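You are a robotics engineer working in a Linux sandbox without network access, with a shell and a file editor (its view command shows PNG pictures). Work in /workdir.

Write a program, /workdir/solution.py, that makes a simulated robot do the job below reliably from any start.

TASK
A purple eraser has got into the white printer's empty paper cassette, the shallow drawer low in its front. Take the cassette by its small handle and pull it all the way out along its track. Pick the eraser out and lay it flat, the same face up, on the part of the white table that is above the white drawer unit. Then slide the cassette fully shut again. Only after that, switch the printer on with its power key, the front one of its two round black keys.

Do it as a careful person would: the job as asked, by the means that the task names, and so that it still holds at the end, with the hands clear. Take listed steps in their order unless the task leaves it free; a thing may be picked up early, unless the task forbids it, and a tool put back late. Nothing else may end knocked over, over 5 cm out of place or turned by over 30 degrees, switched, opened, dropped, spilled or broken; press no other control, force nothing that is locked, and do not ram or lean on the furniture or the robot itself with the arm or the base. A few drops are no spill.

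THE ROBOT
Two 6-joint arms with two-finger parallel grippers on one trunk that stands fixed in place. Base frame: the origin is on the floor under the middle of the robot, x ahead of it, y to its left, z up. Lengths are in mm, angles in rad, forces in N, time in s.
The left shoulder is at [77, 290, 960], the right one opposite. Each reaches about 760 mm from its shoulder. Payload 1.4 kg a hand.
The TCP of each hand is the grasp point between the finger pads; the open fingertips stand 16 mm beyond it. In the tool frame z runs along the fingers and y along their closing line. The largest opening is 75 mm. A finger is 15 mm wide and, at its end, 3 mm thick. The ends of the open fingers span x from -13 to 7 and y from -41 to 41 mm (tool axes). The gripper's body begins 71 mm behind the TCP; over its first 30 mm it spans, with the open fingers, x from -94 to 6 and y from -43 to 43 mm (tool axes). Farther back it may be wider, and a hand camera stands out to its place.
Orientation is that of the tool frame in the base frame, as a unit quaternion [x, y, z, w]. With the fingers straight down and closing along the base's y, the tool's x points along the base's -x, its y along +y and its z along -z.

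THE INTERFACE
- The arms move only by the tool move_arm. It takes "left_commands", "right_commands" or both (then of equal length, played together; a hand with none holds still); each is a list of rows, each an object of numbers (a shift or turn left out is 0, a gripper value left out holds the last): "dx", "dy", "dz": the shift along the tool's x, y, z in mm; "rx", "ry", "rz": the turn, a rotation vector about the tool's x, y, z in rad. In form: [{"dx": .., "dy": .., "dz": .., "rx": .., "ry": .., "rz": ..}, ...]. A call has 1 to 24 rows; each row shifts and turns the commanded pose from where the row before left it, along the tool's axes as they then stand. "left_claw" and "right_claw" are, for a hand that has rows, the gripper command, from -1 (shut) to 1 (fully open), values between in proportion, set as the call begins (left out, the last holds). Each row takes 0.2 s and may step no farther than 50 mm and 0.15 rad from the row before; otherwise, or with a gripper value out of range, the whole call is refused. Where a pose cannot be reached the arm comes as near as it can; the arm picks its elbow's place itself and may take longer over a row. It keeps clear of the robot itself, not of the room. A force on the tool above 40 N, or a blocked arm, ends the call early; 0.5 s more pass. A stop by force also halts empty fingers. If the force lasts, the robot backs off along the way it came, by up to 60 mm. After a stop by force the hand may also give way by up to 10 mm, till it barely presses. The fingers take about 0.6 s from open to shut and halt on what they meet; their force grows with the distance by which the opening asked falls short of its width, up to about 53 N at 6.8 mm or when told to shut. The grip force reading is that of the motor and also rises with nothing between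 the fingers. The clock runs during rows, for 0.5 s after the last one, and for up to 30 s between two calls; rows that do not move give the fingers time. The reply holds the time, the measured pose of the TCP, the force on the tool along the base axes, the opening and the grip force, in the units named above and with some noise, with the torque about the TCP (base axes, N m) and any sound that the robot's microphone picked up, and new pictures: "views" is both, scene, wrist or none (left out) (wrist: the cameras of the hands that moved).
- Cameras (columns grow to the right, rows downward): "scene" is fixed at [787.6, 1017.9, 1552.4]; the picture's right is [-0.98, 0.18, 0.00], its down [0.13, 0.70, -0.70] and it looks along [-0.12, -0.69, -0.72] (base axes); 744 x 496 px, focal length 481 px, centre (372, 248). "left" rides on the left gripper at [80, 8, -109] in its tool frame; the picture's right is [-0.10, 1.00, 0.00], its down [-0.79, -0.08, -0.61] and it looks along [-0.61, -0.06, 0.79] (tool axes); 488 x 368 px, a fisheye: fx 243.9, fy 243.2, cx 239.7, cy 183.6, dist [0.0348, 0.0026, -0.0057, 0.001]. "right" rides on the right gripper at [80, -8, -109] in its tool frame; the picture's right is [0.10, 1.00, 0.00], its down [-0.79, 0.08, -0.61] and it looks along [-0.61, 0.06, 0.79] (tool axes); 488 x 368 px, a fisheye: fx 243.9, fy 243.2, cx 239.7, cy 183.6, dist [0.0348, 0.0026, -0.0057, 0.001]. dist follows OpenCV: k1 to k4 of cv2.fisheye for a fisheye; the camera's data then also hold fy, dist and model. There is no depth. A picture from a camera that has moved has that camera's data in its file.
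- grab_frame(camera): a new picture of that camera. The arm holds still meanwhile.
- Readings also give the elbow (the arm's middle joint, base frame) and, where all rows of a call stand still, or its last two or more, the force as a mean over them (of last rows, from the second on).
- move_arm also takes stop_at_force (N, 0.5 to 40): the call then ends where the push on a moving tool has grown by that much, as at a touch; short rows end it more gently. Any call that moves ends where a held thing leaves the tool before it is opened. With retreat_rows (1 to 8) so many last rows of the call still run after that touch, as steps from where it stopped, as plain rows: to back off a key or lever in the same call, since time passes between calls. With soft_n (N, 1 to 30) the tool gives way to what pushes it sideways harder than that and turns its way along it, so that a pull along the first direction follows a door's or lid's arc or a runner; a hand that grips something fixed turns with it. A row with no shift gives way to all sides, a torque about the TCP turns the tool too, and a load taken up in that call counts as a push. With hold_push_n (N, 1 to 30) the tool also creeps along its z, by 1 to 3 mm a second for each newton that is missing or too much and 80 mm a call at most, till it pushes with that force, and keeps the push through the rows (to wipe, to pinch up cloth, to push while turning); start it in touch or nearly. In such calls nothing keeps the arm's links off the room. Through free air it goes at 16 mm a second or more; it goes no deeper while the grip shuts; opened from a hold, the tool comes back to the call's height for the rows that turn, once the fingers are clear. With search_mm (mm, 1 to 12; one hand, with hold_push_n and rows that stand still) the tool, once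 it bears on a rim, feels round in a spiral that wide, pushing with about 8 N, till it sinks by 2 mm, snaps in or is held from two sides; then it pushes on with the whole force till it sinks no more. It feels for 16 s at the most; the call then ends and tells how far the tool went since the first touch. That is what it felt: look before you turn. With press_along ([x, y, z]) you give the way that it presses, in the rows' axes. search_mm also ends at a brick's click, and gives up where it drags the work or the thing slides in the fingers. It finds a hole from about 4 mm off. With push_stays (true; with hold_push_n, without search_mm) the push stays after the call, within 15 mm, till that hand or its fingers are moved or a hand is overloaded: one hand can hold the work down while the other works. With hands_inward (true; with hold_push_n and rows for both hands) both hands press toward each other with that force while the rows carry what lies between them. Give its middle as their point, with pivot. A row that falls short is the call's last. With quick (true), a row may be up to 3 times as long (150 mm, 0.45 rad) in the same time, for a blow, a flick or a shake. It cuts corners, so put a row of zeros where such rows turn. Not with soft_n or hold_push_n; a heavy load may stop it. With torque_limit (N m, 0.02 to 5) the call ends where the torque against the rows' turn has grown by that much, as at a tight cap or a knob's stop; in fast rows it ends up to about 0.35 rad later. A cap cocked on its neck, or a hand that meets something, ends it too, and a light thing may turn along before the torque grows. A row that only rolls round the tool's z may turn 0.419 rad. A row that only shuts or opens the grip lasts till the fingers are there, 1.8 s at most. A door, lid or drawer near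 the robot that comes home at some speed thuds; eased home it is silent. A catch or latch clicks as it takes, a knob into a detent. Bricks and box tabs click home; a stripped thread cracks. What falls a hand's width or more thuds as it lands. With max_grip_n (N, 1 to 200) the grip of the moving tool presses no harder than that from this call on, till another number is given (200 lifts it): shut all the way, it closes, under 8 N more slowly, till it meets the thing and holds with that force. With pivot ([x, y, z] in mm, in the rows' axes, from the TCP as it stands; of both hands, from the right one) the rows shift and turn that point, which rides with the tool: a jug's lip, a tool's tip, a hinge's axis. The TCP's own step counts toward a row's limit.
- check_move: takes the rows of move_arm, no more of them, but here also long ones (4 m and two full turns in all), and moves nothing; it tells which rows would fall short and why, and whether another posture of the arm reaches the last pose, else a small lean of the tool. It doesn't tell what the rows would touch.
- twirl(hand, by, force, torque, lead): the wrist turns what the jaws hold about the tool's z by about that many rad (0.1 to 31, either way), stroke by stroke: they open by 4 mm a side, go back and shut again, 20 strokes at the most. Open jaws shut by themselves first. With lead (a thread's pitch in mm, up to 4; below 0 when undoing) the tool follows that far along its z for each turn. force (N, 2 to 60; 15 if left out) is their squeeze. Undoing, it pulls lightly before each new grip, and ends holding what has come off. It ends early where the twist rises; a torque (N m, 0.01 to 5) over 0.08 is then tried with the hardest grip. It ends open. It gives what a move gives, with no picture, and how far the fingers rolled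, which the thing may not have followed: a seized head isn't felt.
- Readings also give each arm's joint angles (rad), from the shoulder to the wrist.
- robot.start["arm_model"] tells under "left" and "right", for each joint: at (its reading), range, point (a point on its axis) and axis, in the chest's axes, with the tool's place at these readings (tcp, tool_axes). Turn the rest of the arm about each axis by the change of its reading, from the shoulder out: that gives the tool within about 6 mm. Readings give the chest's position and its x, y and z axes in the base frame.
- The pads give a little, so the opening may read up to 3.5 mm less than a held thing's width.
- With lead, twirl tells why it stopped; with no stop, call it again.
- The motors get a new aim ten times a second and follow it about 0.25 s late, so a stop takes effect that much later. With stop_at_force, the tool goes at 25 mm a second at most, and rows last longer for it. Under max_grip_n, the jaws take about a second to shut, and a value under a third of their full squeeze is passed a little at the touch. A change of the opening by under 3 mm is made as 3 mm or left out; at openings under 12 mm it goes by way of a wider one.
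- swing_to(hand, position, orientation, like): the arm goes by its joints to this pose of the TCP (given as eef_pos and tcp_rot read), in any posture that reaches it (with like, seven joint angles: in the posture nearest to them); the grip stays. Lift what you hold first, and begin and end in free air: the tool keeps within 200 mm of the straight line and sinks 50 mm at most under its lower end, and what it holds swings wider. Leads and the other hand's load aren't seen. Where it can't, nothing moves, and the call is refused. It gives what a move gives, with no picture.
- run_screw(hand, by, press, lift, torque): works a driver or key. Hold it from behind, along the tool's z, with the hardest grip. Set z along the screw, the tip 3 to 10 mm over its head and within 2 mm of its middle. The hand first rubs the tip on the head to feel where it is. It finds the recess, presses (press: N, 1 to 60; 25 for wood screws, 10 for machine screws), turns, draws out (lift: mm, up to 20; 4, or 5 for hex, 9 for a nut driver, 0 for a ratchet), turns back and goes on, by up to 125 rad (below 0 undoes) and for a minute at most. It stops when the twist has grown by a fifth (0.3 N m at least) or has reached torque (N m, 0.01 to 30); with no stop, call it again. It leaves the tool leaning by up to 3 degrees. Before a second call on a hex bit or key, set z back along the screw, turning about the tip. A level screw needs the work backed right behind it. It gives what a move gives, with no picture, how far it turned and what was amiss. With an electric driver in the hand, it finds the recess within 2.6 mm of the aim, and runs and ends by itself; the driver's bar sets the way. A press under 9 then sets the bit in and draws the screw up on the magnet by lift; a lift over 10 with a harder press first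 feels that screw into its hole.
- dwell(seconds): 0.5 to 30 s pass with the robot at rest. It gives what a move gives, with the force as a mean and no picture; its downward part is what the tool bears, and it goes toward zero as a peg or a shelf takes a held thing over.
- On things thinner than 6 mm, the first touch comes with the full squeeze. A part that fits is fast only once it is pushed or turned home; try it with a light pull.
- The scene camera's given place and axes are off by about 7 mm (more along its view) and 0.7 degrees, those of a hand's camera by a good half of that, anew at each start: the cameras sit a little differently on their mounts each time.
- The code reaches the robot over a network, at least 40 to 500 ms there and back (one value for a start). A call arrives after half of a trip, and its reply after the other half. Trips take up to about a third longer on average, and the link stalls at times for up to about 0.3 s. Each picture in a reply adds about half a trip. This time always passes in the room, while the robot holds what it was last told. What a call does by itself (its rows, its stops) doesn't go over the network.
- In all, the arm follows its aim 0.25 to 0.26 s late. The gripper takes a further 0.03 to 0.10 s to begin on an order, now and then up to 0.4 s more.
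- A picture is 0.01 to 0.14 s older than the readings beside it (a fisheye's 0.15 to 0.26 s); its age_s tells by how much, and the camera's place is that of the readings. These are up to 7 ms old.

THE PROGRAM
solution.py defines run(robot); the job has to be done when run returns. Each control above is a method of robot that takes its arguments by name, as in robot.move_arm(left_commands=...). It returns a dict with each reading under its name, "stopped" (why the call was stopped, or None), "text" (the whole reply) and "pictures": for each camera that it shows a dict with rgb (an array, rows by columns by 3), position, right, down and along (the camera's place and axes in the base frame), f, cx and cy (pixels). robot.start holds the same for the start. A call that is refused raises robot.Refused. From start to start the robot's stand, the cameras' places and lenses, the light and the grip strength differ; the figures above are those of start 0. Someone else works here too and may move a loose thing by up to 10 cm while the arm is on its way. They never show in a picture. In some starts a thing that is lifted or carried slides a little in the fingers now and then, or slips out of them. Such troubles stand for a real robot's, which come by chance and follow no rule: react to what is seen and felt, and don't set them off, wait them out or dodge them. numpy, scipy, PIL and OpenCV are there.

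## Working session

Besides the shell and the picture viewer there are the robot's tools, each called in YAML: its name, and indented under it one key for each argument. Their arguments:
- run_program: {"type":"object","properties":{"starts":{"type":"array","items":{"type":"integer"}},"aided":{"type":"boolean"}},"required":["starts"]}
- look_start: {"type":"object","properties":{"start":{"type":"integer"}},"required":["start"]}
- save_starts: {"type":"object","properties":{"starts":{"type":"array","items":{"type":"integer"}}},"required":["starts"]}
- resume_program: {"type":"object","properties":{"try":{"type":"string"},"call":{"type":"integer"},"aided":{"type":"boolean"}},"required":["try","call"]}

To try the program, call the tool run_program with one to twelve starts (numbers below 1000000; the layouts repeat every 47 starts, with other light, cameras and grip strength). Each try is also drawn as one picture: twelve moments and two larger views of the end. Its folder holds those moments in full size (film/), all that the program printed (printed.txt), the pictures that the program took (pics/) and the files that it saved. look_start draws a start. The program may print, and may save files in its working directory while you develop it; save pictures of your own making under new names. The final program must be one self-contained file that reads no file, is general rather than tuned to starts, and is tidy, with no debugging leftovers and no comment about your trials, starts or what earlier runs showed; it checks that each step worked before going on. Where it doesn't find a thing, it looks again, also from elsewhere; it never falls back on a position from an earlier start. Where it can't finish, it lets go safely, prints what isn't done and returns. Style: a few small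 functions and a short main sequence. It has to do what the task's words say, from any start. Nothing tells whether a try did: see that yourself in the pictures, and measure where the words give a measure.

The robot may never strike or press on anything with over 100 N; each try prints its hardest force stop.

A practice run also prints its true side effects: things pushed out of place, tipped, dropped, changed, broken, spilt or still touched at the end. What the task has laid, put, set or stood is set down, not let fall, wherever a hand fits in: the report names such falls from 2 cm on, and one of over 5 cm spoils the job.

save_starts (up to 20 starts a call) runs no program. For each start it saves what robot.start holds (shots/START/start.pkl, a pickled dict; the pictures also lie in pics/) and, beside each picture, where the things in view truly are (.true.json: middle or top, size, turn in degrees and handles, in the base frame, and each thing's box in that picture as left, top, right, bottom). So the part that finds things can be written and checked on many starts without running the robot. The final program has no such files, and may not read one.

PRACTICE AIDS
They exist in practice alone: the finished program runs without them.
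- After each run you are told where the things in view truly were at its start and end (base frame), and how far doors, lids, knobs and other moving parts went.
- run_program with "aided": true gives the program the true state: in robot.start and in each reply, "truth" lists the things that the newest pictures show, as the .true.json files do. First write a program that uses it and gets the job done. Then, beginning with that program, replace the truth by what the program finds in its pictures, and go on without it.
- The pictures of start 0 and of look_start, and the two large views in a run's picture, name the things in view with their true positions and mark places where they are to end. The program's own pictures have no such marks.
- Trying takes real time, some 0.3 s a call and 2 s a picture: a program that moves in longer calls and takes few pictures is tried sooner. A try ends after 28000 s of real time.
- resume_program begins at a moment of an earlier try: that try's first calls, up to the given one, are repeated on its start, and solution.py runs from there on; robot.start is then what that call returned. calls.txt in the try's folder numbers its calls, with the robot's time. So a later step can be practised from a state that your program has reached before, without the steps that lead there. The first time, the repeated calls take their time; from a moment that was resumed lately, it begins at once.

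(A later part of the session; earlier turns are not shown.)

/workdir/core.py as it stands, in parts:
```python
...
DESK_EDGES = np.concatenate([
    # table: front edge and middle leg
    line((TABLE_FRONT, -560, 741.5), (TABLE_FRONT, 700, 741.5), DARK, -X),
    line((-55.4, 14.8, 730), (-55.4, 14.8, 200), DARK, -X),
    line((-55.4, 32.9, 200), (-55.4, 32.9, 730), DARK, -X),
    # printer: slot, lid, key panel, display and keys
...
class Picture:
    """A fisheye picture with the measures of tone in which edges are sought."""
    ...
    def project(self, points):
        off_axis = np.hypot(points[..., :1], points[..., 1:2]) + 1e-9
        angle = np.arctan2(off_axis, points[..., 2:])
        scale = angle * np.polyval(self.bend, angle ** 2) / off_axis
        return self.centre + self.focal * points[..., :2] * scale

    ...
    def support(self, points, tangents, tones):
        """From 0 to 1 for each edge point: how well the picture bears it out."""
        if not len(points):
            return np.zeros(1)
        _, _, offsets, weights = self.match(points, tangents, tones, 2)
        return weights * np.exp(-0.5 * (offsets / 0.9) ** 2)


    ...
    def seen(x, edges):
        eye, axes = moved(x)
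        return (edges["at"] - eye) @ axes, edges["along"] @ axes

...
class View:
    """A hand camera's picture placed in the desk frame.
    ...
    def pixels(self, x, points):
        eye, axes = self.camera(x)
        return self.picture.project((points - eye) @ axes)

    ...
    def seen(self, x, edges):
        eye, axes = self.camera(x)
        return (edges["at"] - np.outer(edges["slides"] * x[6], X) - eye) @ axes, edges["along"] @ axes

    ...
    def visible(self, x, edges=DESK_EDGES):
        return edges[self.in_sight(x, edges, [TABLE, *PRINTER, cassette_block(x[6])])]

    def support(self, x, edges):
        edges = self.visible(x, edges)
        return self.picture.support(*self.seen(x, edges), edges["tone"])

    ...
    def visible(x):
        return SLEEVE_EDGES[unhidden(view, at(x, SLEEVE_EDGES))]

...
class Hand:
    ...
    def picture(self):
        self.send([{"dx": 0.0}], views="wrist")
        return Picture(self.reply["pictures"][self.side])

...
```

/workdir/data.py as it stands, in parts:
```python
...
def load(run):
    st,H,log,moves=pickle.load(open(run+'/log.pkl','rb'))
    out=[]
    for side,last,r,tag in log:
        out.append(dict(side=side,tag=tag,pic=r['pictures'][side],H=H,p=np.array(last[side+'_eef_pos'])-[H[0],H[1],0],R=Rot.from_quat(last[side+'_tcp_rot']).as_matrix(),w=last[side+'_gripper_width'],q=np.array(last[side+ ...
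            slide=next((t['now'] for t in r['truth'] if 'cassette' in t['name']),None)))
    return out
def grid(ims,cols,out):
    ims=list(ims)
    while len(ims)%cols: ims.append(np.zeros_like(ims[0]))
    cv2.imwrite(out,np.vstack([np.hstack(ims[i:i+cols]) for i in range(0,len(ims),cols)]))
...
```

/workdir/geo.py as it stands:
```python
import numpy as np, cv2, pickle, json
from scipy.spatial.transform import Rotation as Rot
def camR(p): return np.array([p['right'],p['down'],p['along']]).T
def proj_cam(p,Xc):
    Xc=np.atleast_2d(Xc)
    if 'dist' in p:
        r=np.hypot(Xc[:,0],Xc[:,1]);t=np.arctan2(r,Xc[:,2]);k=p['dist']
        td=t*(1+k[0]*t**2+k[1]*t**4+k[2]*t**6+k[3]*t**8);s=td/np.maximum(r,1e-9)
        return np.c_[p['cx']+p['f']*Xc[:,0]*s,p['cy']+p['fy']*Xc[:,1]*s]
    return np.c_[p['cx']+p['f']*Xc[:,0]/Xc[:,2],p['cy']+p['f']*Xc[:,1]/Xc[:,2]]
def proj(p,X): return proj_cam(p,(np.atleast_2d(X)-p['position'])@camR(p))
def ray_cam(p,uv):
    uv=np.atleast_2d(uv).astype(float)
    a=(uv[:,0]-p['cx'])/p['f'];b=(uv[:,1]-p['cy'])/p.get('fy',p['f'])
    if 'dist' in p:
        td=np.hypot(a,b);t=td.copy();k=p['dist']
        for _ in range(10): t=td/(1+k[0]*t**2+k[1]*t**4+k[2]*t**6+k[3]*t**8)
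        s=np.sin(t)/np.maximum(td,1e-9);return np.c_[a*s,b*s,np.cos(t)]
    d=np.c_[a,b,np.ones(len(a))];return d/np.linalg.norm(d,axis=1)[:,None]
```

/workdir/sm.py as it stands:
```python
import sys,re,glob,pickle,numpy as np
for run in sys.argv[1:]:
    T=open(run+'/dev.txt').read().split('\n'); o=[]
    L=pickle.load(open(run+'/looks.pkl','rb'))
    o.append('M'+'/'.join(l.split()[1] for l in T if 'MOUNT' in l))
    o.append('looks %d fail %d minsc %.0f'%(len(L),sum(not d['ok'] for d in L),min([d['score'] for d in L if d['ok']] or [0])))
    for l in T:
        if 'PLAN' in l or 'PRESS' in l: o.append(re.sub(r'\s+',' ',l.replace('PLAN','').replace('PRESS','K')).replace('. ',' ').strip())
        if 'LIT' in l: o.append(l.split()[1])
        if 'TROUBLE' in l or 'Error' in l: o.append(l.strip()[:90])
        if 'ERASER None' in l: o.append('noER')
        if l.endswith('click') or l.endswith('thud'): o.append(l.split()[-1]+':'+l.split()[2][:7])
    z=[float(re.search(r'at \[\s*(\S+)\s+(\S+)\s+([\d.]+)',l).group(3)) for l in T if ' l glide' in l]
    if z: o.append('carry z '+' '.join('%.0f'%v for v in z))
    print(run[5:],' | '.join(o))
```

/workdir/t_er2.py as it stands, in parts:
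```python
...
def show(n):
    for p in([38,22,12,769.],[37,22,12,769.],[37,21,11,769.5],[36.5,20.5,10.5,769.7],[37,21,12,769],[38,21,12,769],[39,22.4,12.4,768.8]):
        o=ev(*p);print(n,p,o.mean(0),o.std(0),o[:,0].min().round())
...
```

run_program:
  starts: [41017,268872]

```text
start 41017: the program ran to its end; ended at 277 s after 211 calls; force stops 0; side effects: none; picture: runs/024_start41017/film.png
truly, at the start (base frame, mm): printer paper cassette middle [750.0, -133.0, 770.0], slid to 0.0 (shut 0.0, open 125.0); white table top [750.0, 380.0, 757.0], turned -90.0 degrees; printer power key middle [724.0, -25.0, 817.0], slid to -0.0 (shut 0.0, open 2.0)
truly, at the end (base frame, mm): printer paper cassette middle [750.0, -133.0, 770.0], slid to 0.1 (shut 0.0, open 125.0); eraser middle [677.0, 410.0, 763.0], turned 1.0 degrees; white table top [750.0, 380.0, 757.0], turned -90.0 degrees; printer power key middle [724.0, -25.0, 817.0], slid to -0.0 (shut 0.0, open 2.0); roll end cap middle [582.0, -552.0, 908.0], turned -90.0 degrees; roll end cap middle [584.0, -604.0, 909.0], turned -90.0 degrees; hole punch lever middle [710.0, 162.0, 815.0], turned to -0.0 degrees (shut 0.0, open 16.0)
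truly, parts that move: printer paper cassette slides from 0 (shut) to 125 (open) mm: 0 at the start, 0 to 125 on the way, 0.1 at the end; printer power key slides from 0 (shut) to 2 (open) mm: -0 at the start, -0 to 0.8 on the way, -0 at the end; hole punch lever turns from 0 (shut) to 16 (open) degrees: -0 at the start, -0 to -0 on the way, -0 at the end; printer print key slides from 0 (shut) to 2 (open) mm: -0 at the start, -0 to -0 on the way, -0 at the end; stapler arm turns from 0 (shut) to 9 (open) degrees: -0 at the start, -0 to -0 on the way, -0 at the end; printer lid turns from 0 (shut) to 85 (open) degrees: -0 at the start, -0 to -0 on the way, -0 at the end; top white drawer unit drawer slides from 0 (shut) to 265 (open) mm: 0 at the start, 0 to 0 on the way, 0 at the end; swatch book cover turns from 0 (shut) to 180 (open) degrees: -0 at the start, -0 to -0 on the way, -0 at the end

start 268872: the program ran to its end; ended at 516 s after 291 calls; force stops 0; side effects: none; picture: runs/024_start268872/film.png
truly, at the start (base frame, mm): printer paper cassette middle [650.0, -133.0, 770.0], slid to 0.0 (shut 0.0, open 125.0); white table top [650.0, 380.0, 757.0], turned -90.0 degrees; printer power key middle [624.0, -25.0, 817.0], slid to -0.0 (shut 0.0, open 2.0); hole punch lever middle [610.0, 162.0, 815.0], turned to -0.0 degrees (shut 0.0, open 16.0); hole punch middle [620.0, 160.0, 776.0], turned -100.0 degrees; roll end cap middle [482.0, -552.0, 908.0], turned -90.0 degrees; printer lid middle [684.0, -270.0, 842.0], turned to -0.0 degrees (shut 0.0, open 85.0); printer print key middle [664.0, -25.0, 831.0], slid to -0.0 (shut 0.0, open 2.0); roll end cap middle [484.0, -604.0, 909.0], turned -90.0 degrees; transfer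 printer middle [695.0, -244.0, 813.0], turned -90.0 degrees
truly, at the end (base frame, mm): printer paper cassette middle [650.0, -133.0, 770.0], slid to 0.1 (shut 0.0, open 125.0); eraser middle [576.0, 399.0, 763.0], turned -88.0 degrees; white table top [650.0, 380.0, 757.0], turned -90.0 degrees; printer power key middle [624.0, -25.0, 817.0], slid to -0.0 (shut 0.0, open 2.0); roll end cap middle [482.0, -552.0, 908.0], turned -90.0 degrees; hole punch lever middle [610.0, 162.0, 815.0], turned to -0.0 degrees (shut 0.0, open 16.0); roll end cap middle [484.0, -604.0, 909.0], turned -90.0 degrees; printer lid middle [684.0, -270.0, 842.0], turned to -0.0 degrees (shut 0.0, open 85.0); hole punch middle [620.0, 160.0, 776.0], turned -100.0 degrees; stapler arm middle [700.0, 348.0, 798.0], turned to -0.0 degrees (shut 0.0, open 9.0); glitter gold vinyl roll middle [646.0, -552.0, 908.0], turned -90.0 degrees; pale vinyl roll middle [663.0, -551.0, 965.0], turned -90.0 degrees; stapler middle [700.0, 350.0, 773.0], turned -82.0 degrees; roll end cap middle [481.0, -686.0, 917.0], turned -90.0 degrees; transfer printer middle [695.0, -244.0, 813.0], turned -90.0 degrees; pearl vinyl roll middle [668.0, -552.0, 1018.0], turned -90.0 degrees
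truly, parts that move: printer paper cassette slides from 0 (shut) to 125 (open) mm: 0 at the start, 0 to 125 on the way, 0.1 at the end; printer power key slides from 0 (shut) to 2 (open) mm: -0 at the start, -0 to 1.1 on the way, -0 at the end; hole punch lever turns from 0 (shut) to 16 (open) degrees: -0 at the start, -0 to -0 on the way, -0 at the end; printer lid turns from 0 (shut) to 85 (open) degrees: -0 at the start, -0 to -0 on the way, -0 at the end; printer print key slides from 0 (shut) to 2 (open) mm: -0 at the start, -0 to -0 on the way, -0 at the end; stapler arm turns from 0 (shut) to 9 (open) degrees: -0 at the start, -0 to -0 on the way, -0 at the end; top white drawer unit drawer slides from 0 (shut) to 265 (open) mm: 0 at the start, 0 to 0 on the way, 0 at the end; swatch book cover turns from 0 (shut) to 180 (open) degrees: -0 at the start, -0 to -0 on the way, -0 at the end
```

```bash
cd /workdir; python sm.py runs/024_start*; grep -nE "LOOK|ERASER|MOUNT|PLAN|run_cassette" runs/024_start41017/dev.txt | cut -c1-190 | head -70
```

```text
024_start268872 M0.96/0.97 | looks 45 fail 0 minsc 74 | [-56 -0.] 271 left [51 1 0 0 0 0 1.] to [ 10 544.] 0s | click:run_cas | K left [ 54.3 109.5 832.5] 48 | -0.213 | click:sink_to | -0.351 | carry z 810 792 790 790 788 793 793
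024_start41017 M0.95/0.94 | looks 20 fail 0 minsc 35 | [-58 -0.] 271 right [36 1 0 0 0 0 1.] to [-52 32.] 4s | [-49 31.] 319 left [ 57 -41 0 0 0 0 0.] to [ 10 543.] 2s | click:run_cas | K right [ 50.6 105 830.6] 66 | -0.212 | click:sink_to | click:rise_to | -0.21 | click:sink_to | -0.379 | carry z 808 789 791 791 788 790 803
2:   MOUNT 0.95 [  78.8   11.6 -111. ]
5:   MOUNT 0.94 [  74.6   -8.6 -103.4]
7:   LOOK 0 True 177.0 0.76 x [-666.9  134.9    3.1] [-1.1 -0.9  0.6] -0.7 moved [-666.9  134.9    3.1] [-1.1 -0.9  0.6]
10:   LOOK 1 True 106.0 0.71 x [-668.4  134.7    5.5] [-0.1 -1.2  1.9] -0.7 moved [-1.5 -0.2  5.5] [-0.1 -1.2  1.9]
13:   LOOK 2 True 87.0 0.65 x [-666.8  134.     5.1] [-0.4 -0.5  1.5] 0.0 moved [ 1.6 -0.7 -0.5] [-0.3  0.7 -0.4]
15:   LOOK 3 True 116.0 0.68 x [-667.9  133.3    3.2] [-0.5 -0.7  1.5] -0.2 moved [-1.1 -0.8 -1.8] [-0.1 -0.2  0.1]
17:   LOOK 4 True 107.0 0.7 x [-667.9  132.9    3.3] [-0.7 -0.8  1.5] -0.5 moved [ 0.1 -0.4  0.1] [-0.2 -0.1  0. ]
21:   LOOK 5 True 129.0 0.79 x [-669.5  137.     2.2] [-1.2 -0.8  0.8] 0.0 moved [-2.5  2.1 -0.9] [-0.2  0.2  0.1]
23:   LOOK 6 True 106.0 0.76 x [-669.5  137.     2. ] [-1.4 -0.8  0.7] 0.1 moved [ 0.  -0.  -0.3] [-0.2 -0.  -0.1]
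29:50.1 r run_cassette<set_cassette cmd [-118.9    0.    -0. ] got [-111.8    1.4   -0.5] at [-115.5    1.6  780.9] F [5. 3. 0.] w 5.3 51.5 el 2.04  
30:51.1 r run_cassette<set_cassette cmd [-4. -0.  0.] got [-2.4  1.3 -0.2] at [-117.9    2.9  780.7] F [ 4. -0.  0.] w 5.3 52.5 el 2.049  
31:52.1 r run_cassette<set_cassette cmd [-4.  0. -0.] got [-4.8 -0.1  0.1] at [-122.7    2.8  780.8] F [5. 1. 0.] w 5.3 51.9 el 2.072  
32:53.1 r run_cassette<set_cassette cmd [-4.  0.  0.] got [-3.6 -0.6  0.2] at [-126.3    2.2  781. ] F [ 6.  2. -0.] w 5.3 51.9 el 2.091  
33:54.1 r run_cassette<set_cassette cmd [-4.  0.  0.] got [-3.8  0.7 -0.1] at [-130.1    2.9  780.9] F [7. 2. 1.] w 5.3 51.9 el 2.107  
34:55.0 r run_cassette<set_cassette cmd [-4. -0. -0.] got [-0.7 -0.2  0. ] at [-130.8    2.7  780.9] F [11.  2. -1.] w 5.3 52.4 el 2.115  
35:55.9 r run_cassette<set_cassette cmd [3. 0. 0.] got [ 0.  -0.1 -0.4] at [-130.8    2.6  780.5] F [ 6.  0. -0.] w 5.3 51.6 el 2.115  
39:   LOOK 7 True 127.0 0.68 x [-667.6  134.5    2.5] [-1.3 -1.   0.4] 124.6 moved [ 1.9 -2.5  0.5] [ 0.1 -0.2 -0.3]
44:   LOOK 8 True 129.0 0.65 x [-666.5  135.     1.9] [-0.6 -0.2  1.6] 125.3 moved [ 1.4  2.2 -1.4] [0.1 0.6 0.1]
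45:   ERASER Eraser(foot=array([-57.5,  -0.4, 769. ]), yaw=np.float64(271.2188555723458), lettered=np.True_)
46:   PLAN [-58.  -0.] 271 right [36.  1.  0.  0.  0.  0.  1.] to [-52.  32.] 4s
50:   LOOK 9 True 54.0 0.8 x [-667.2  133.1    1.7] [-1.4 -1.1  0.4] 125.7 moved [ 0.4 -1.4 -0.8] [-0.1 -0.1 -0. ]
51:   ERASER Eraser(foot=array([-58.4,   0.2, 769. ]), yaw=np.float64(270.2414395187797), lettered=np.True_)
103:   LOOK 10 True 131.0 0.66 x [-666.4  135.3    1.7] [-0.6 -0.3  1.7] 125.2 moved [ 0.1  0.3 -0.3] [ 0.1 -0.   0.1]
104:   ERASER Eraser(foot=array([-49. ,  31.3, 769. ]), yaw=np.float64(319.1740974549885), lettered=np.True_)
105:   PLAN [-49.  31.] 319 left [ 57. -41.   0.   0.   0.   0.   0.] to [ 10. 543.] 2s
108:   LOOK 11 True 130.0 0.69 x [-668.6  133.3    0.5] [-0.9 -0.   0.8] 124.3 moved [-2.2 -2.  -1.2] [-0.3  0.2 -0.9]
109:   ERASER Eraser(foot=array([-48. ,  31.8, 769. ]), yaw=np.float64(319.01325858719747), lettered=np.True_)
155:   LOOK 12 True 74.0 0.67 x [-666.8  137.5    2.7] [-0.8 -0.3  1.3] 125.0 moved [1.7 4.3 2.2] [ 0.  -0.3  0.6]
156:   ERASER Eraser(foot=array([ 11.6, 544.6, 757. ]), yaw=np.float64(-0.4362854391666352), lettered=np.True_)
160:   LOOK 13 True 131.0 0.69 x [-668.3  136.     3. ] [-1.3 -1.   0.7] 124.4 moved [-1.1  2.9  1.3] [0.1 0.1 0.3]
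162:   LOOK 14 True 130.0 0.7 x [-668.5  136.4    2.8] [-1.2 -1.   0.8] 124.5 moved [-0.2  0.5 -0.2] [0.1 0.  0. ]
168:219.2 r run_cassette<set_cassette cmd [118.5   0.   -0. ] got [116.4   0.2   0.8] at [-11.5  -0.1 781.7] F [-9. -1.  4.] w 5.3 52.2 el 1.445  
169:220.2 r run_cassette<set_cassette cmd [ 4. -0.  0.] got [ 4.6 -0.1  0.3] at [ -6.9  -0.2 782. ] F [-7. -2.  2.] w 5.3 52.6 el 1.415  
170:221.2 r run_cassette<set_cassette cmd [ 4. -0.  0.] got [ 3.8  0.5 -0.2] at [ -3.1   0.3 781.8] F [-8. -2.  3.] w 5.3 52.2 el 1.391  click
171:222.0 r run_cassette<set_cassette cmd [-3.  0. -0.] got [ 0.2 -0.6  0.8] at [ -2.9  -0.3 782.6] F [ 4.  1. -0.] w 5.3 52.1 el 1.393  
175:   LOOK 15 True 117.0 0.73 x [-668.6  134.3    1.7] [-1.4 -0.7  0.5] 0.5 moved [-0.1 -2.2 -1. ] [-0.2  0.3 -0.3]
181:   LOOK 16 True 49.0 0.8 x [-668.1  132.3    2.3] [-1.1 -1.3 -0. ] 0.5 moved [ 0.5 -1.9  0.6] [ 0.3 -0.6 -0.5]
183:   LOOK 17 True 35.0 0.68 x [-668.   137.1    1.1] [-1.3 -1.4 -0.4] 0.5 moved [ 0.1  4.8 -1.2] [-0.2 -0.2 -0.4]
203:   LOOK 18 True 38.0 0.7 x [-668.2  136.     0.1] [-1.5 -1.1 -0.2] 0.5 moved [-0.2 -1.1 -1. ] [-0.2  0.4  0.2]
221:   LOOK 19 True 37.0 0.69 x [-667.2  134.7    0. ] [-1.4 -1.2 -0.4] 0.5 moved [ 1.  -1.3 -0.1] [ 0.1 -0.1 -0.2]
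```

```bash
cd /workdir && grep -nE "LOOK|ERASER|MOUNT|PLAN|TROUBLE" runs/024_start268872/dev.txt | cut -c1-170 | head -80
```

```text
2:   MOUNT 0.96 [  82.4    4.8 -119.7]
5:   MOUNT 0.97 [  77.6   -6.6 -108.9]
7:   LOOK 0 True 154.0 0.75 x [-571.   137.9   14.3] [ 1.2 -3.6  0.1] -0.3 moved [-571.   137.9   14.3] [ 1.2 -3.6  0.1]
10:   LOOK 1 True 86.0 0.62 x [-567.4  136.7    1.1] [1.7 1.9 0.5] -0.4 moved [ 3.6 -1.2  1.1] [1.7 1.9 0.5]
13:   LOOK 2 True 92.0 0.6 x [-566.5  132.2   -4.5] [0.4 2.5 0.6] -0.6 moved [ 0.8 -4.5 -5.6] [-1.3  0.6  0. ]
15:   LOOK 3 True 101.0 0.59 x [-566.2  135.5   -6.1] [1.  2.3 0.5] -0.7 moved [ 0.3  3.3 -1.6] [ 0.5 -0.3 -0. ]
17:   LOOK 4 True 99.0 0.64 x [-566.   136.8   -5.1] [1.5 2.  0.5] -0.7 moved [0.2 1.3 1. ] [ 0.6 -0.2 -0. ]
21:   LOOK 5 True 138.0 0.77 x [-572.7  138.6   14.2] [ 0.  -4.1 -0. ] 0.0 moved [-1.7  0.6 -0.2] [-1.2 -0.5 -0.1]
23:   LOOK 6 True 103.0 0.74 x [-572.1  138.2   14.6] [-0.1 -4.1  0. ] 0.1 moved [ 0.5 -0.4  0.4] [-0.1  0.   0.1]
39:   LOOK 7 True 116.0 0.64 x [-571.6  137.    14.5] [ 0.5 -4.2 -0.1] 124.9 moved [ 0.5 -1.2 -0.1] [ 0.7 -0.1 -0.2]
44:   LOOK 8 True 112.0 0.62 x [-561.1  142.8   -6.6] [2.6 1.2 0.5] 117.3 moved [ 4.9  6.  -1.5] [ 1.1 -0.8 -0. ]
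45:   ERASER Eraser(foot=array([-57.7,   0.4, 769. ]), yaw=np.float64(271.2713565763552), lettered=np.True_)
49:   LOOK 9 True 111.0 0.63 x [-571.5  138.6   14.2] [ 0.7 -4.2  0.2] 124.2 moved [ 0.1  1.5 -0.3] [0.2 0.  0.4]
51:   LOOK 10 True 113.0 0.65 x [-571.   138.1   13.9] [ 0.5 -4.3  0.3] 125.0 moved [ 0.5 -0.5 -0.2] [-0.2 -0.1  0. ]
63:   LOOK 11 True 110.0 0.63 x [-570.6  136.6   13.5] [ 0.7 -4.3  0.2] 124.4 moved [ 0.5 -1.5 -0.4] [ 0.2  0.  -0.1]
67:   LOOK 12 True 110.0 0.61 x [-561.4  142.3   -6.9] [2.7 1.  0.7] 116.8 moved [-0.4 -0.5 -0.3] [ 0.1 -0.1  0.2]
68:   ERASER Eraser(foot=array([-57.4,   0.4, 769. ]), yaw=np.float64(270.66898481216924), lettered=np.True_)
72:   LOOK 13 True 139.0 0.67 x [-571.4  138.4   13.8] [ 0.7 -4.3  0.2] 123.8 moved [-0.8  1.8  0.3] [0.  0.1 0.1]
74:   LOOK 14 True 111.0 0.65 x [-570.8  137.9   13.3] [ 0.5 -4.4  0.3] 125.1 moved [ 0.6 -0.5 -0.5] [-0.2 -0.1  0. ]
86:   LOOK 15 True 114.0 0.64 x [-570.7  137.1   13.6] [ 0.5 -4.2 -0.1] 124.1 moved [ 0.1 -0.8  0.3] [ 0.   0.1 -0.4]
91:   LOOK 16 True 107.0 0.6 x [-561.4  142.6   -7. ] [2.7 1.  0.7] 116.2 moved [ 0.   0.3 -0.1] [ 0.  -0.1  0. ]
92:   ERASER Eraser(foot=array([-56.8,   0.5, 769. ]), yaw=np.float64(271.4526441453846), lettered=np.True_)
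96:   LOOK 17 True 121.0 0.64 x [-571.3  138.4   14. ] [ 0.7 -4.3  0.1] 123.6 moved [-0.6  1.3  0.4] [ 0.2 -0.   0.2]
98:   LOOK 18 True 125.0 0.66 x [-571.2  138.5   13.9] [ 0.5 -4.3  0.1] 124.4 moved [ 0.1  0.1 -0.1] [-0.3 -0.  -0. ]
110:   LOOK 19 True 114.0 0.64 x [-570.6  136.8   13.8] [ 0.6 -4.3  0.1] 124.2 moved [ 0.6 -1.7 -0.1] [ 0.1  0.  -0. ]
114:   LOOK 20 True 110.0 0.61 x [-561.4  142.5   -6.3] [2.6 1.2 0.6] 117.3 moved [ 0.1 -0.1  0.8] [-0.1  0.2 -0.1]
115:   ERASER Eraser(foot=array([-56.9,   0.1, 769. ]), yaw=np.float64(270.7296990507143), lettered=np.True_)
119:   LOOK 21 True 115.0 0.63 x [-571.5  137.9   14.3] [ 0.8 -4.2  0.2] 123.4 moved [-0.9  1.   0.5] [0.2 0.1 0.1]
121:   LOOK 22 True 108.0 0.65 x [-571.9  138.3   14.2] [ 0.4 -4.3  0. ] 124.7 moved [-0.4  0.4 -0.1] [-0.4 -0.1 -0.2]
133:   LOOK 23 True 118.0 0.65 x [-570.9  137.    14.1] [ 0.6 -4.2 -0.1] 124.1 moved [ 1.1 -1.3 -0.1] [ 0.2  0.  -0.1]
138:   LOOK 24 True 106.0 0.59 x [-561.5  142.5   -7. ] [2.7 1.2 0.6] 116.7 moved [-0.1 -0.  -0.7] [ 0.1 -0.  -0. ]
139:   ERASER Eraser(foot=array([-56.8,   0.1, 769. ]), yaw=np.float64(270.9223596630048), lettered=np.True_)
143:   LOOK 25 True 118.0 0.64 x [-571.5  138.5   13.8] [ 0.8 -4.2  0.2] 123.8 moved [-0.7  1.5 -0.3] [0.2 0.  0.4]
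145:   LOOK 26 True 114.0 0.65 x [-571.1  138.4   14.1] [ 0.4 -4.3  0.1] 123.9 moved [ 0.4 -0.   0.3] [-0.4 -0.1 -0.2]
157:   LOOK 27 True 115.0 0.64 x [-570.9  136.5   13.9] [ 0.7 -4.2 -0. ] 123.7 moved [ 0.2 -2.  -0.2] [ 0.3  0.  -0.1]
162:   LOOK 28 True 109.0 0.6 x [-561.3  142.7   -7. ] [2.6 1.1 0.7] 116.2 moved [ 0.2  0.2 -0. ] [-0.1 -0.1  0.1]
163:   ERASER Eraser(foot=array([-56.8,   0.4, 769. ]), yaw=np.float64(270.1741519876266), lettered=np.True_)
167:   LOOK 29 True 113.0 0.63 x [-571.4  138.3   14. ] [ 0.7 -4.2  0.2] 123.3 moved [-0.5  1.8  0.1] [-0.   0.1  0.2]
169:   LOOK 30 True 113.0 0.65 x [-571.3  138.2   13.8] [ 0.4 -4.3  0.1] 124.1 moved [ 0.2 -0.1 -0.3] [-0.3 -0.2 -0.1]
181:   LOOK 31 True 116.0 0.65 x [-571.2  137.4   14. ] [ 0.6 -4.3 -0.1] 123.5 moved [ 0.1 -0.8  0.3] [ 0.3  0.1 -0.2]
186:   LOOK 32 True 111.0 0.61 x [-561.1  142.7   -6.5] [2.6 1.2 0.6] 115.9 moved [ 0.1 -0.   0.5] [ 0.   0.1 -0. ]
187:   ERASER Eraser(foot=array([-56.1,   0.1, 769. ]), yaw=np.float64(270.6604162805536), lettered=np.True_)
191:   LOOK 33 True 141.0 0.67 x [-571.9  138.4   14.5] [ 0.7 -4.2  0.2] 122.6 moved [-0.7  1.   0.5] [0.1 0.1 0.3]
193:   LOOK 34 True 112.0 0.65 x [-571.3  138.1   13.8] [ 0.5 -4.2  0.1] 123.8 moved [ 0.6 -0.3 -0.7] [-0.2 -0.  -0.1]
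205:   LOOK 35 True 113.0 0.64 x [-570.8  136.8   13.9] [ 0.7 -4.1  0. ] 123.3 moved [ 0.5 -1.3  0.1] [ 0.2  0.1 -0.1]
209:   LOOK 36 True 114.0 0.61 x [-561.2  142.1   -7.4] [2.6 1.  0.9] 123.6 moved [-0.1 -0.6 -0.9] [ 0.  -0.2  0.2]
210:   ERASER Eraser(foot=array([-55.8,  -0. , 769. ]), yaw=np.float64(270.6973124637289), lettered=np.True_)
211:   PLAN [-56.  -0.] 271 left [51.  1.  0.  0.  0.  0.  1.] to [ 10. 544.] 0s
214:   LOOK 37 True 74.0 0.69 x [-559.5  142.1   -9.4] [2.9 0.1 0.4] 124.2 moved [ 1.7 -0.  -2. ] [ 0.3 -0.9 -0.5]
215:   ERASER Eraser(foot=array([-56.4,   1.3, 769. ]), yaw=np.float64(268.81913554659786), lettered=np.True_)
256:   LOOK 38 True 75.0 0.63 x [-565.5  134.    -6.7] [0.1 2.6 0.6] 123.6 moved [-6.  -8.   2.7] [-2.8  2.5  0.2]
257:   ERASER Eraser(foot=array([ 12.3, 532.6, 757. ]), yaw=np.float64(271.1200153705596), lettered=np.True_)
261:   LOOK 39 True 139.0 0.66 x [-572.   138.7   13.8] [ 0.8 -4.2  0.2] 123.8 moved [-1.2  1.9 -0.1] [ 0.2 -0.   0.2]
263:   LOOK 40 True 110.0 0.65 x [-571.   137.9   13.6] [ 0.4 -4.4  0.3] 124.6 moved [ 1.  -0.8 -0.2] [-0.4 -0.2  0.1]
276:   LOOK 41 True 118.0 0.74 x [-571.7  136.2   14.4] [-0.1 -4.  -0.2] 0.3 moved [-0.7 -1.6  0.7] [-0.5  0.4 -0.5]
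283:   LOOK 42 True 123.0 0.68 x [-562.7  140.2   -7.8] [2.4 1.5 0.7] -0.2 moved [ 2.7  6.1 -1.1] [ 2.3 -1.1  0.1]
285:   LOOK 43 True 105.0 0.67 x [-564.4  137.    -9.8] [2.2 1.5 0.9] -0.1 moved [-1.7 -3.2 -2. ] [-0.2  0.   0.2]
304:   LOOK 44 True 102.0 0.65 x [-564.1  138.8  -11.1] [2.2 1.6 1. ] -0.2 moved [ 0.3  1.8 -1.3] [0.  0.1 0.1]
```

```bash
cd /workdir && sed -n 52,63p runs/024_start268872/dev.txt | cut -c1-175; echo; sed -n 183,222p runs/024_start41017/dev.txt | cut -c1-175; cat t_ov.py | head -40; cat data.py | head -60
```

```text
101.6 r take_handle<set_cassette cmd [11.6  2.2 -5.3] got [12.8  3.7 -4.9] at [-146.4    1.5  798.9] F [-2.  1.  4.] w 18.9 0.1 el 2.512  
102.7 r take_handle<set_cassette cmd [ 7.3 -1.5 -8.8] got [ 7.9 -1.3 -9. ] at [-138.5    0.2  789.9] F [-3. -0.  3.] w 18.9 0.1 el 2.485  
103.9 r take_handle<set_cassette cmd [ 5.1 -0.2 -5.5] got [ 6.4  0.5 -4.1] at [-132.1    0.7  785.8] F [-2. -2.  2.] w 18.9 0.1 el 2.459  
105.0 r take_handle<set_cassette cmd [ 2.9 -0.7 -5.6] got [ 1.9 -0.4 -6.5] at [-130.2    0.3  779.3] F [-2.  1.  4.] w 18.9 0.1 el 2.449  
107.0 r grip<take_handle cmd [0. 0. 0.] got [1.9 0.5 1.4] at [-128.3    0.8  780.7] F [-1.  1.  2.] w 5.5 58.4 el 2.445  
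107.9 r run_cassette<set_cassette cmd [0. 0. 0.] got [0. 0. 0.] at [-128.3    0.8  780.7] F [-2.  0.  1.] w 5.5 58.2 el 2.445  
109.1 r run_cassette<set_cassette cmd [-4.  0.  0.] got [-0.1  0.   0.2] at [-128.4    0.8  780.9] F [1. 2. 1.] w 5.5 57.7 el 2.447  
110.0 r run_cassette<set_cassette cmd [ 3. -0. -0.] got [ 0.1 -0.1 -0.2] at [-128.3    0.7  780.7] F [0. 1. 0.] w 5.5 57.8 el 2.447  
112.0 r grip<set_cassette cmd [0. 0. 0.] got [0.3 0.2 0.5] at [-128.     0.9  781.2] F [-0.  1.  1.] w 19.2 0.1 el 2.447  
113.5 r set_cassette<move_eraser cmd [-17.7  -0.   17.7] got [-15.9  -1.3  13.5] at [-143.9   -0.4  794.7] F [ 3. -1. -3.] w 19.2 0.1 el 2.51  
114.5 r look_from<look_at_handle cmd [-30.5   0.4  30.8] got [-28.8   3.   31.1] at [-172.7    2.6  825.8] F [ 4.  2. -3.] w 19.2 0.2 el 2.595  
   LOOK 11 True 110.0 0.63 x [-570.6  136.6   13.5] [ 0.7 -4.3  0.2] 124.4 moved [ 0.5 -1.5 -0.4] [ 0.2  0.  -0.1]

   LOOK 17 True 35.0 0.68 x [-668.   137.1    1.1] [-1.3 -1.4 -0.4] 0.5 moved [ 0.1  4.8 -1.2] [-0.2 -0.2 -0.4]
   LIT -0.212
240.6 r line_up<switch_on cmd [ 2.5 -8.6  0.4] got [ 2.7 -9.5 -1.5] at [ 59.  107.4 890.1] F [-5. -2.  0.] w 0.0 39.4 el 0.862  
241.8 r sink_to<switch_on cmd [ -1.9  -0.7 -18.8] got [ -0.1  -0.7 -13.9] at [ 58.9 106.7 876.2] F [-14.  -4.   2.] w 0.0 40.1 el 0.838  
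242.8 r sink_to<switch_on cmd [ -1.2  -0.5 -10.5] got [ -1.9  -0.6 -11.7] at [ 57.  106.1 864.5] F [-4. -1.  1.] w 0.0 40.3 el 0.843  
243.6 r sink_to<switch_on cmd [-0.5 -0.2 -3.5] got [-0.7 -0.2 -7.2] at [ 56.3 105.9 857.3] F [-6. -3.  2.] w 0.0 40.3 el 0.838  
244.4 r line_up<switch_on cmd [-1.5  0.8  0.1] got [-1.2  0.4 -3.5] at [ 55.1 106.3 853.8] F [11.  4. -1.] w 0.0 39.7 el 0.86  
245.4 r sink_to<switch_on cmd [-1.3 -0.5 -9.1] got [-2.1 -1.3 -6.8] at [ 53. 105. 847.] F [-7. -2.  0.] w 0.0 39.8 el 0.876  
246.2 r sink_to<switch_on cmd [-0.8 -0.3 -5. ] got [-0.3  0.  -1.1] at [ 52.7 105.  845.9] F [-7. -2.  2.] w 0.0 40.3 el 0.876  
247.0 r sink_to<switch_on cmd [-0.7 -0.3 -4.3] got [-1.  -0.2 -5.8] at [ 51.7 104.8 840.1] F [-5. -2.  1.] w 0.0 39.9 el 0.874  
247.8 r sink_to<switch_on cmd [-0.2 -0.1 -1.4] got [-0.4 -0.1 -1.5] at [ 51.3 104.7 838.6] F [-8. -2.  1.] w 0.0 40.1 el 0.873  
248.8 r sink_to<switch_on cmd [-0.5 -0.2 -3. ] got [ 0.  -0.5 -3.3] at [ 51.3 104.2 835.3] F [4. 2. 0.] w 0.0 40.3 el 0.874  
249.6 r sink_to<switch_on cmd [-0.5 -0.2 -3. ] got [ 1.   0.4 -2.9] at [ 52.3 104.6 832.4] F [-8. -2.  2.] w 0.0 39.8 el 0.86  
250.4 r sink_to<switch_on cmd [-0.5 -0.2 -3. ] got [0.4 0.  0. ] at [ 52.7 104.6 832.4] F [-5. -3.  1.] w 0.0 40.4 el 0.855  
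251.2 r sink_to<switch_on cmd [-0.5 -0.2 -3. ] got [0.4 0.1 0.7] at [ 53.1 104.7 833.1] F [2. 1. 0.] w 0.0 39.5 el 0.853  
252.0 r sink_to<switch_on cmd [-0.5 -0.2 -3. ] got [ 0.4  0.4 -0.2] at [ 53.5 105.1 832.9] F [-4. -0.  2.] w 0.0 40.5 el 0.845  
253.2 r sink_to<switch_on cmd [-0.5 -0.2 -3. ] got [ 0.1  0.4 -0.9] at [ 53.6 105.5 832. ] F [-15.  -5.   4.] w 0.0 40.3 el 0.848  click
254.6 r rise_to<switch_on cmd [ 6.4  2.6 38.7] got [-1.  -0.1  3.9] at [ 52.6 105.4 835.9] F [ 8.  3. -3.] w 0.0 39.9 el 0.862  click
256.0 r rise_to<switch_on cmd [ 5.6  2.2 34.8] got [ 4.9  1.6 38.2] at [ 57.5 107.  874.1] F [10.  4. -3.] w 0.0 40.1 el 0.862  
256.9 r look_from<switch_on cmd [ 0.8  1.1 11.9] got [ 0.7  0.7 11.5] at [ 58.2 107.7 885.6] F [14.  5. -3.] w 0.0 40.2 el 0.859  
   LOOK 18 True 38.0 0.7 x [-668.2  136.     0.1] [-1.5 -1.1 -0.2] 0.5 moved [-0.2 -1.1 -1. ] [-0.2  0.4  0.2]
   LIT -0.21
258.8 r line_up<switch_on cmd [-0.   1.8  0.3] got [0.2 1.2 3.7] at [ 58.3 107.4 888.4] F [10.  4. -1.] w 0.0 40.5 el 0.866  
260.0 r sink_to<switch_on cmd [ -1.8  -0.7 -17.8] got [ 0.2 -0.4 -1.8] at [ 58.5 107.  886.6] F [-4. -1.  1.] w 0.0 40.3 el 0.867  
261.2 r sink_to<switch_on cmd [ -1.7  -0.7 -16.8] got [ -1.6  -0.3 -15.3] at [ 56.9 106.7 871.3] F [-3. -1.  1.] w 0.0 40.2 el 0.867  
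262.0 r sink_to<switch_on cmd [-0.9 -0.4 -7.6] got [ 0.1 -0.4 -1.3] at [ 57.  106.3 870. ] F [-4. -1.  2.] w 0.0 39.7 el 0.867  
262.8 r sink_to<switch_on cmd [-0.8 -0.3 -6.8] got [ -1.5  -0.2 -13.5] at [ 55.5 106.1 856.5] F [-8. -3.  0.] w 0.0 40.3 el 0.859  
263.8 r sink_to<switch_on cmd [ -1.5  -0.6 -10.7] got [-1.2 -0.3 -6.9] at [ 54.3 105.8 849.6] F [-8. -3.  2.] w 0.0 40.1 el 0.871  
264.5 r sink_to<switch_on cmd [-1.  -0.4 -6.6] got [-1.4 -0.4 -8.3] at [ 52.9 105.4 841.3] F [-10.  -5.   3.] w 0.0 40.6 el 0.871  
265.3 r sink_to<switch_on cmd [-0.4 -0.2 -2.6] got [-0.2 -0.6 -2.2] at [ 52.7 104.8 839.1] F [-2. -1.  1.] w 0.0 40.5 el 0.871  
266.1 r sink_to<switch_on cmd [-0.5 -0.2 -3. ] got [-0.9 -0.6 -6.2] at [ 51.8 104.2 832.9] F [-9. -3.  2.] w 0.0 40.1 el 0.869  
266.9 r sink_to<switch_on cmd [-0.5 -0.2 -3. ] got [-0.4  0.9 -0.6] at [ 51.4 105.1 832.3] F [3. 0. 0.] w 0.0 40.2 el 0.871  
267.7 r sink_to<switch_on cmd [-0.5 -0.2 -3. ] got [ 0.6 -0.4 -0.5] at [ 52.  104.7 831.8] F [-8. -3.  2.] w 0.0 40.0 el 0.857  
268.5 r sink_to<switch_on cmd [-0.5 -0.2 -3. ] got [ 1.2 -1.8  0.8] at [ 53.2 102.9 832.6] F [-3. -0. -1.] w 0.0 40.0 el 0.86  
269.3 r sink_to<switch_on cmd [-0.5 -0.2 -3. ] got [-1.   1.7 -1.8] at [ 52.2 104.6 830.8] F [-8. -3.  3.] w 0.0 39.5 el 0.86  click
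270.9 r rise_to<switch_on cmd [ 6.7  2.7 39.9] got [ 1.9 -1.2  7. ] at [ 54.1 103.4 837.8] F [-3.  0. -2.] w 0.0 40.0 el 0.853  
272.3 r rise_to<switch_on cmd [ 5.2  2.1 32.9] got [ 4.6  4.  33.5] at [ 58.7 107.4 871.3] F [ 1.  1. -3.] w 0.0 40.2 el 0.848  
273.3 r look_from<switch_on cmd [-0.4  0.7 14.7] got [ 0.8 -0.3 20.5] at [ 59.5 107.1 891.8] F [13.  6. -2.] w 0.0 40.4 el 0.862  
   LOOK 19 True 37.0 0.69 x [-667.2  134.7    0. ] [-1.4 -1.2 -0.4] 0.5 moved [ 1.  -1.3 -0.1] [ 0.1 -0.1 -0.2]
   LIT -0.379
import sys,pickle,cv2,numpy as np
from core import *
from data import grid
k=float(sys.argv[2]); ims=[]
for a in sys.argv[3:]:
    run,i=a.split(':'); d=pickle.load(open('runs/'+run+'/looks.pkl','rb'))[int(i)]
    v=View(Picture(d['pic']),d['read'],d['mount'],d['w'],d['x'])
    im=cv2.resize(d['pic']['rgb'][:,:,::-1],None,fx=k,fy=k,interpolation=cv2.INTER_CUBIC)
    for p in v.picture.project(v.seen(v.x,v.visible(v.x))[0]): cv2.circle(im,tuple(np.int32((p+.5)*k)),1,(0,0,255),-1)
    for p in v.picture.project((finger_edges(d['w'])['at']-d['mount'][0])@d['mount'][1]): cv2.circle(im,tuple(np.int32((p+.5)*k)),1,(0,255,0),-1)
    im=im[::-1,::-1].copy(); cv2.putText(im,f"{a} {d['who']} {d['mount'][0].round(1)}",(5,15),0,0.45,(0,255,255),1); ims.append(im)
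grid(ims,int(sys.argv[1]),'pics/show.png')
from geo import *
import glob
def load(run):
    st,H,log,moves=pickle.load(open(run+'/log.pkl','rb'))
    out=[]
    for side,last,r,tag in log:
        out.append(dict(side=side,tag=tag,pic=r['pictures'][side],H=H,p=np.array(last[side+'_eef_pos'])-[H[0],H[1],0],R=Rot.from_quat(last[side+'_tcp_rot']).as_matrix(),w=last[side+'_gripper_width'],q=np.array(last[side+'_joint angles']),run=run,truth=r['truth'],
            slide=next((t['now'] for t in r['truth'] if 'cassette' in t['name']),None)))
    return out
def grid(ims,cols,out):
    ims=list(ims)
    while len(ims)%cols: ims.append(np.zeros_like(ims[0]))
    cv2.imwrite(out,np.vstack([np.hstack(ims[i:i+cols]) for i in range(0,len(ims),cols)]))
def up(d,k=1,label=True):
    im=cv2.resize(d['pic']['rgb'][::-1,::-1,::-1],None,fx=k,fy=k,interpolation=cv2.INTER_CUBIC)
    if label: cv2.putText(im,d['run'].split('/')[-1]+' '+d['tag'],(5,15),0,0.5,(0,255,255),1)
    return im
```

```bash
cd /workdir && cat > t_alias.py <<'E'
import sys,pickle,cv2,numpy as np
from core import *
from data import grid
ims=[]
for a in sys.argv[1:]:
    run,i=a.split(':'); d=pickle.load(open('runs/'+run+'/looks.pkl','rb'))[int(i)]
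    v=View(Picture(d['pic']),d['read'],d['mount'],d['w'],d['x'])
    k=4
    raw=cv2.resize(d['pic']['rgb'][:,:,::-1],None,fx=k,fy=k,interpolation=cv2.INTER_CUBIC)
    c=(v.pixels(v.x,np.array([-75,10,775.]))*k).astype(int)
    im=raw.copy()
    e=v.visible(v.x); s=v.picture.support(*v.seen(v.x,e),e['tone'])
    for p,q in zip(v.picture.project(v.seen(v.x,e)[0]),s): cv2.circle(im,tuple(np.int32((p+.5)*k)),2,(0,int(255*q),int(255*(1-q))),-1)
    for m in (raw,im):
        m=cv2.copyMakeBorder(m,500,500,500,500,cv2.BORDER_CONSTANT)[c[1]+200:c[1]+800,c[0]+100:c[0]+900][::-1,::-1].copy(); cv2.putText(m,f"{a} {d['x'][6]:.1f}",(5,15),0,0.5,(0,255,255),1); ims.append(m)
    cas=DESK_EDGES[DESK_EDGES['slides']>0]
    print(a,[ (s,round(float((v.support(np.r_[v.x[:6],s],cas)-.25).sum()))) for s in range(110,134)])
grid(ims,2,'pics/show.png')
E
python t_alias.py 024_start268872:8 024_start41017:8
```

```text
024_start268872:8 [(110, -14), (111, -14), (112, -14), (113, -13), (114, -8), (115, 2), (116, 17), (117, 28), (118, 25), (119, 11), (120, -2), (121, -6), (122, -4), (123, 2), (124, 12), (125, 19), (126, 19), (127, 11), (128, 0), (129, -8), (130, -12), (131, -13), (132, -13), (133, -14)]
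024_start41017:8 [(110, -12), (111, -12), (112, -12), (113, -9), (114, -1), (115, 11), (116, 23), (117, 28), (118, 25), (119, 11), (120, -4), (121, -8), (122, -3), (123, 3), (124, 16), (125, 30), (126, 28), (127, 10), (128, -5), (129, -10), (130, -11), (131, -11), (132, -10), (133, -9)]
```

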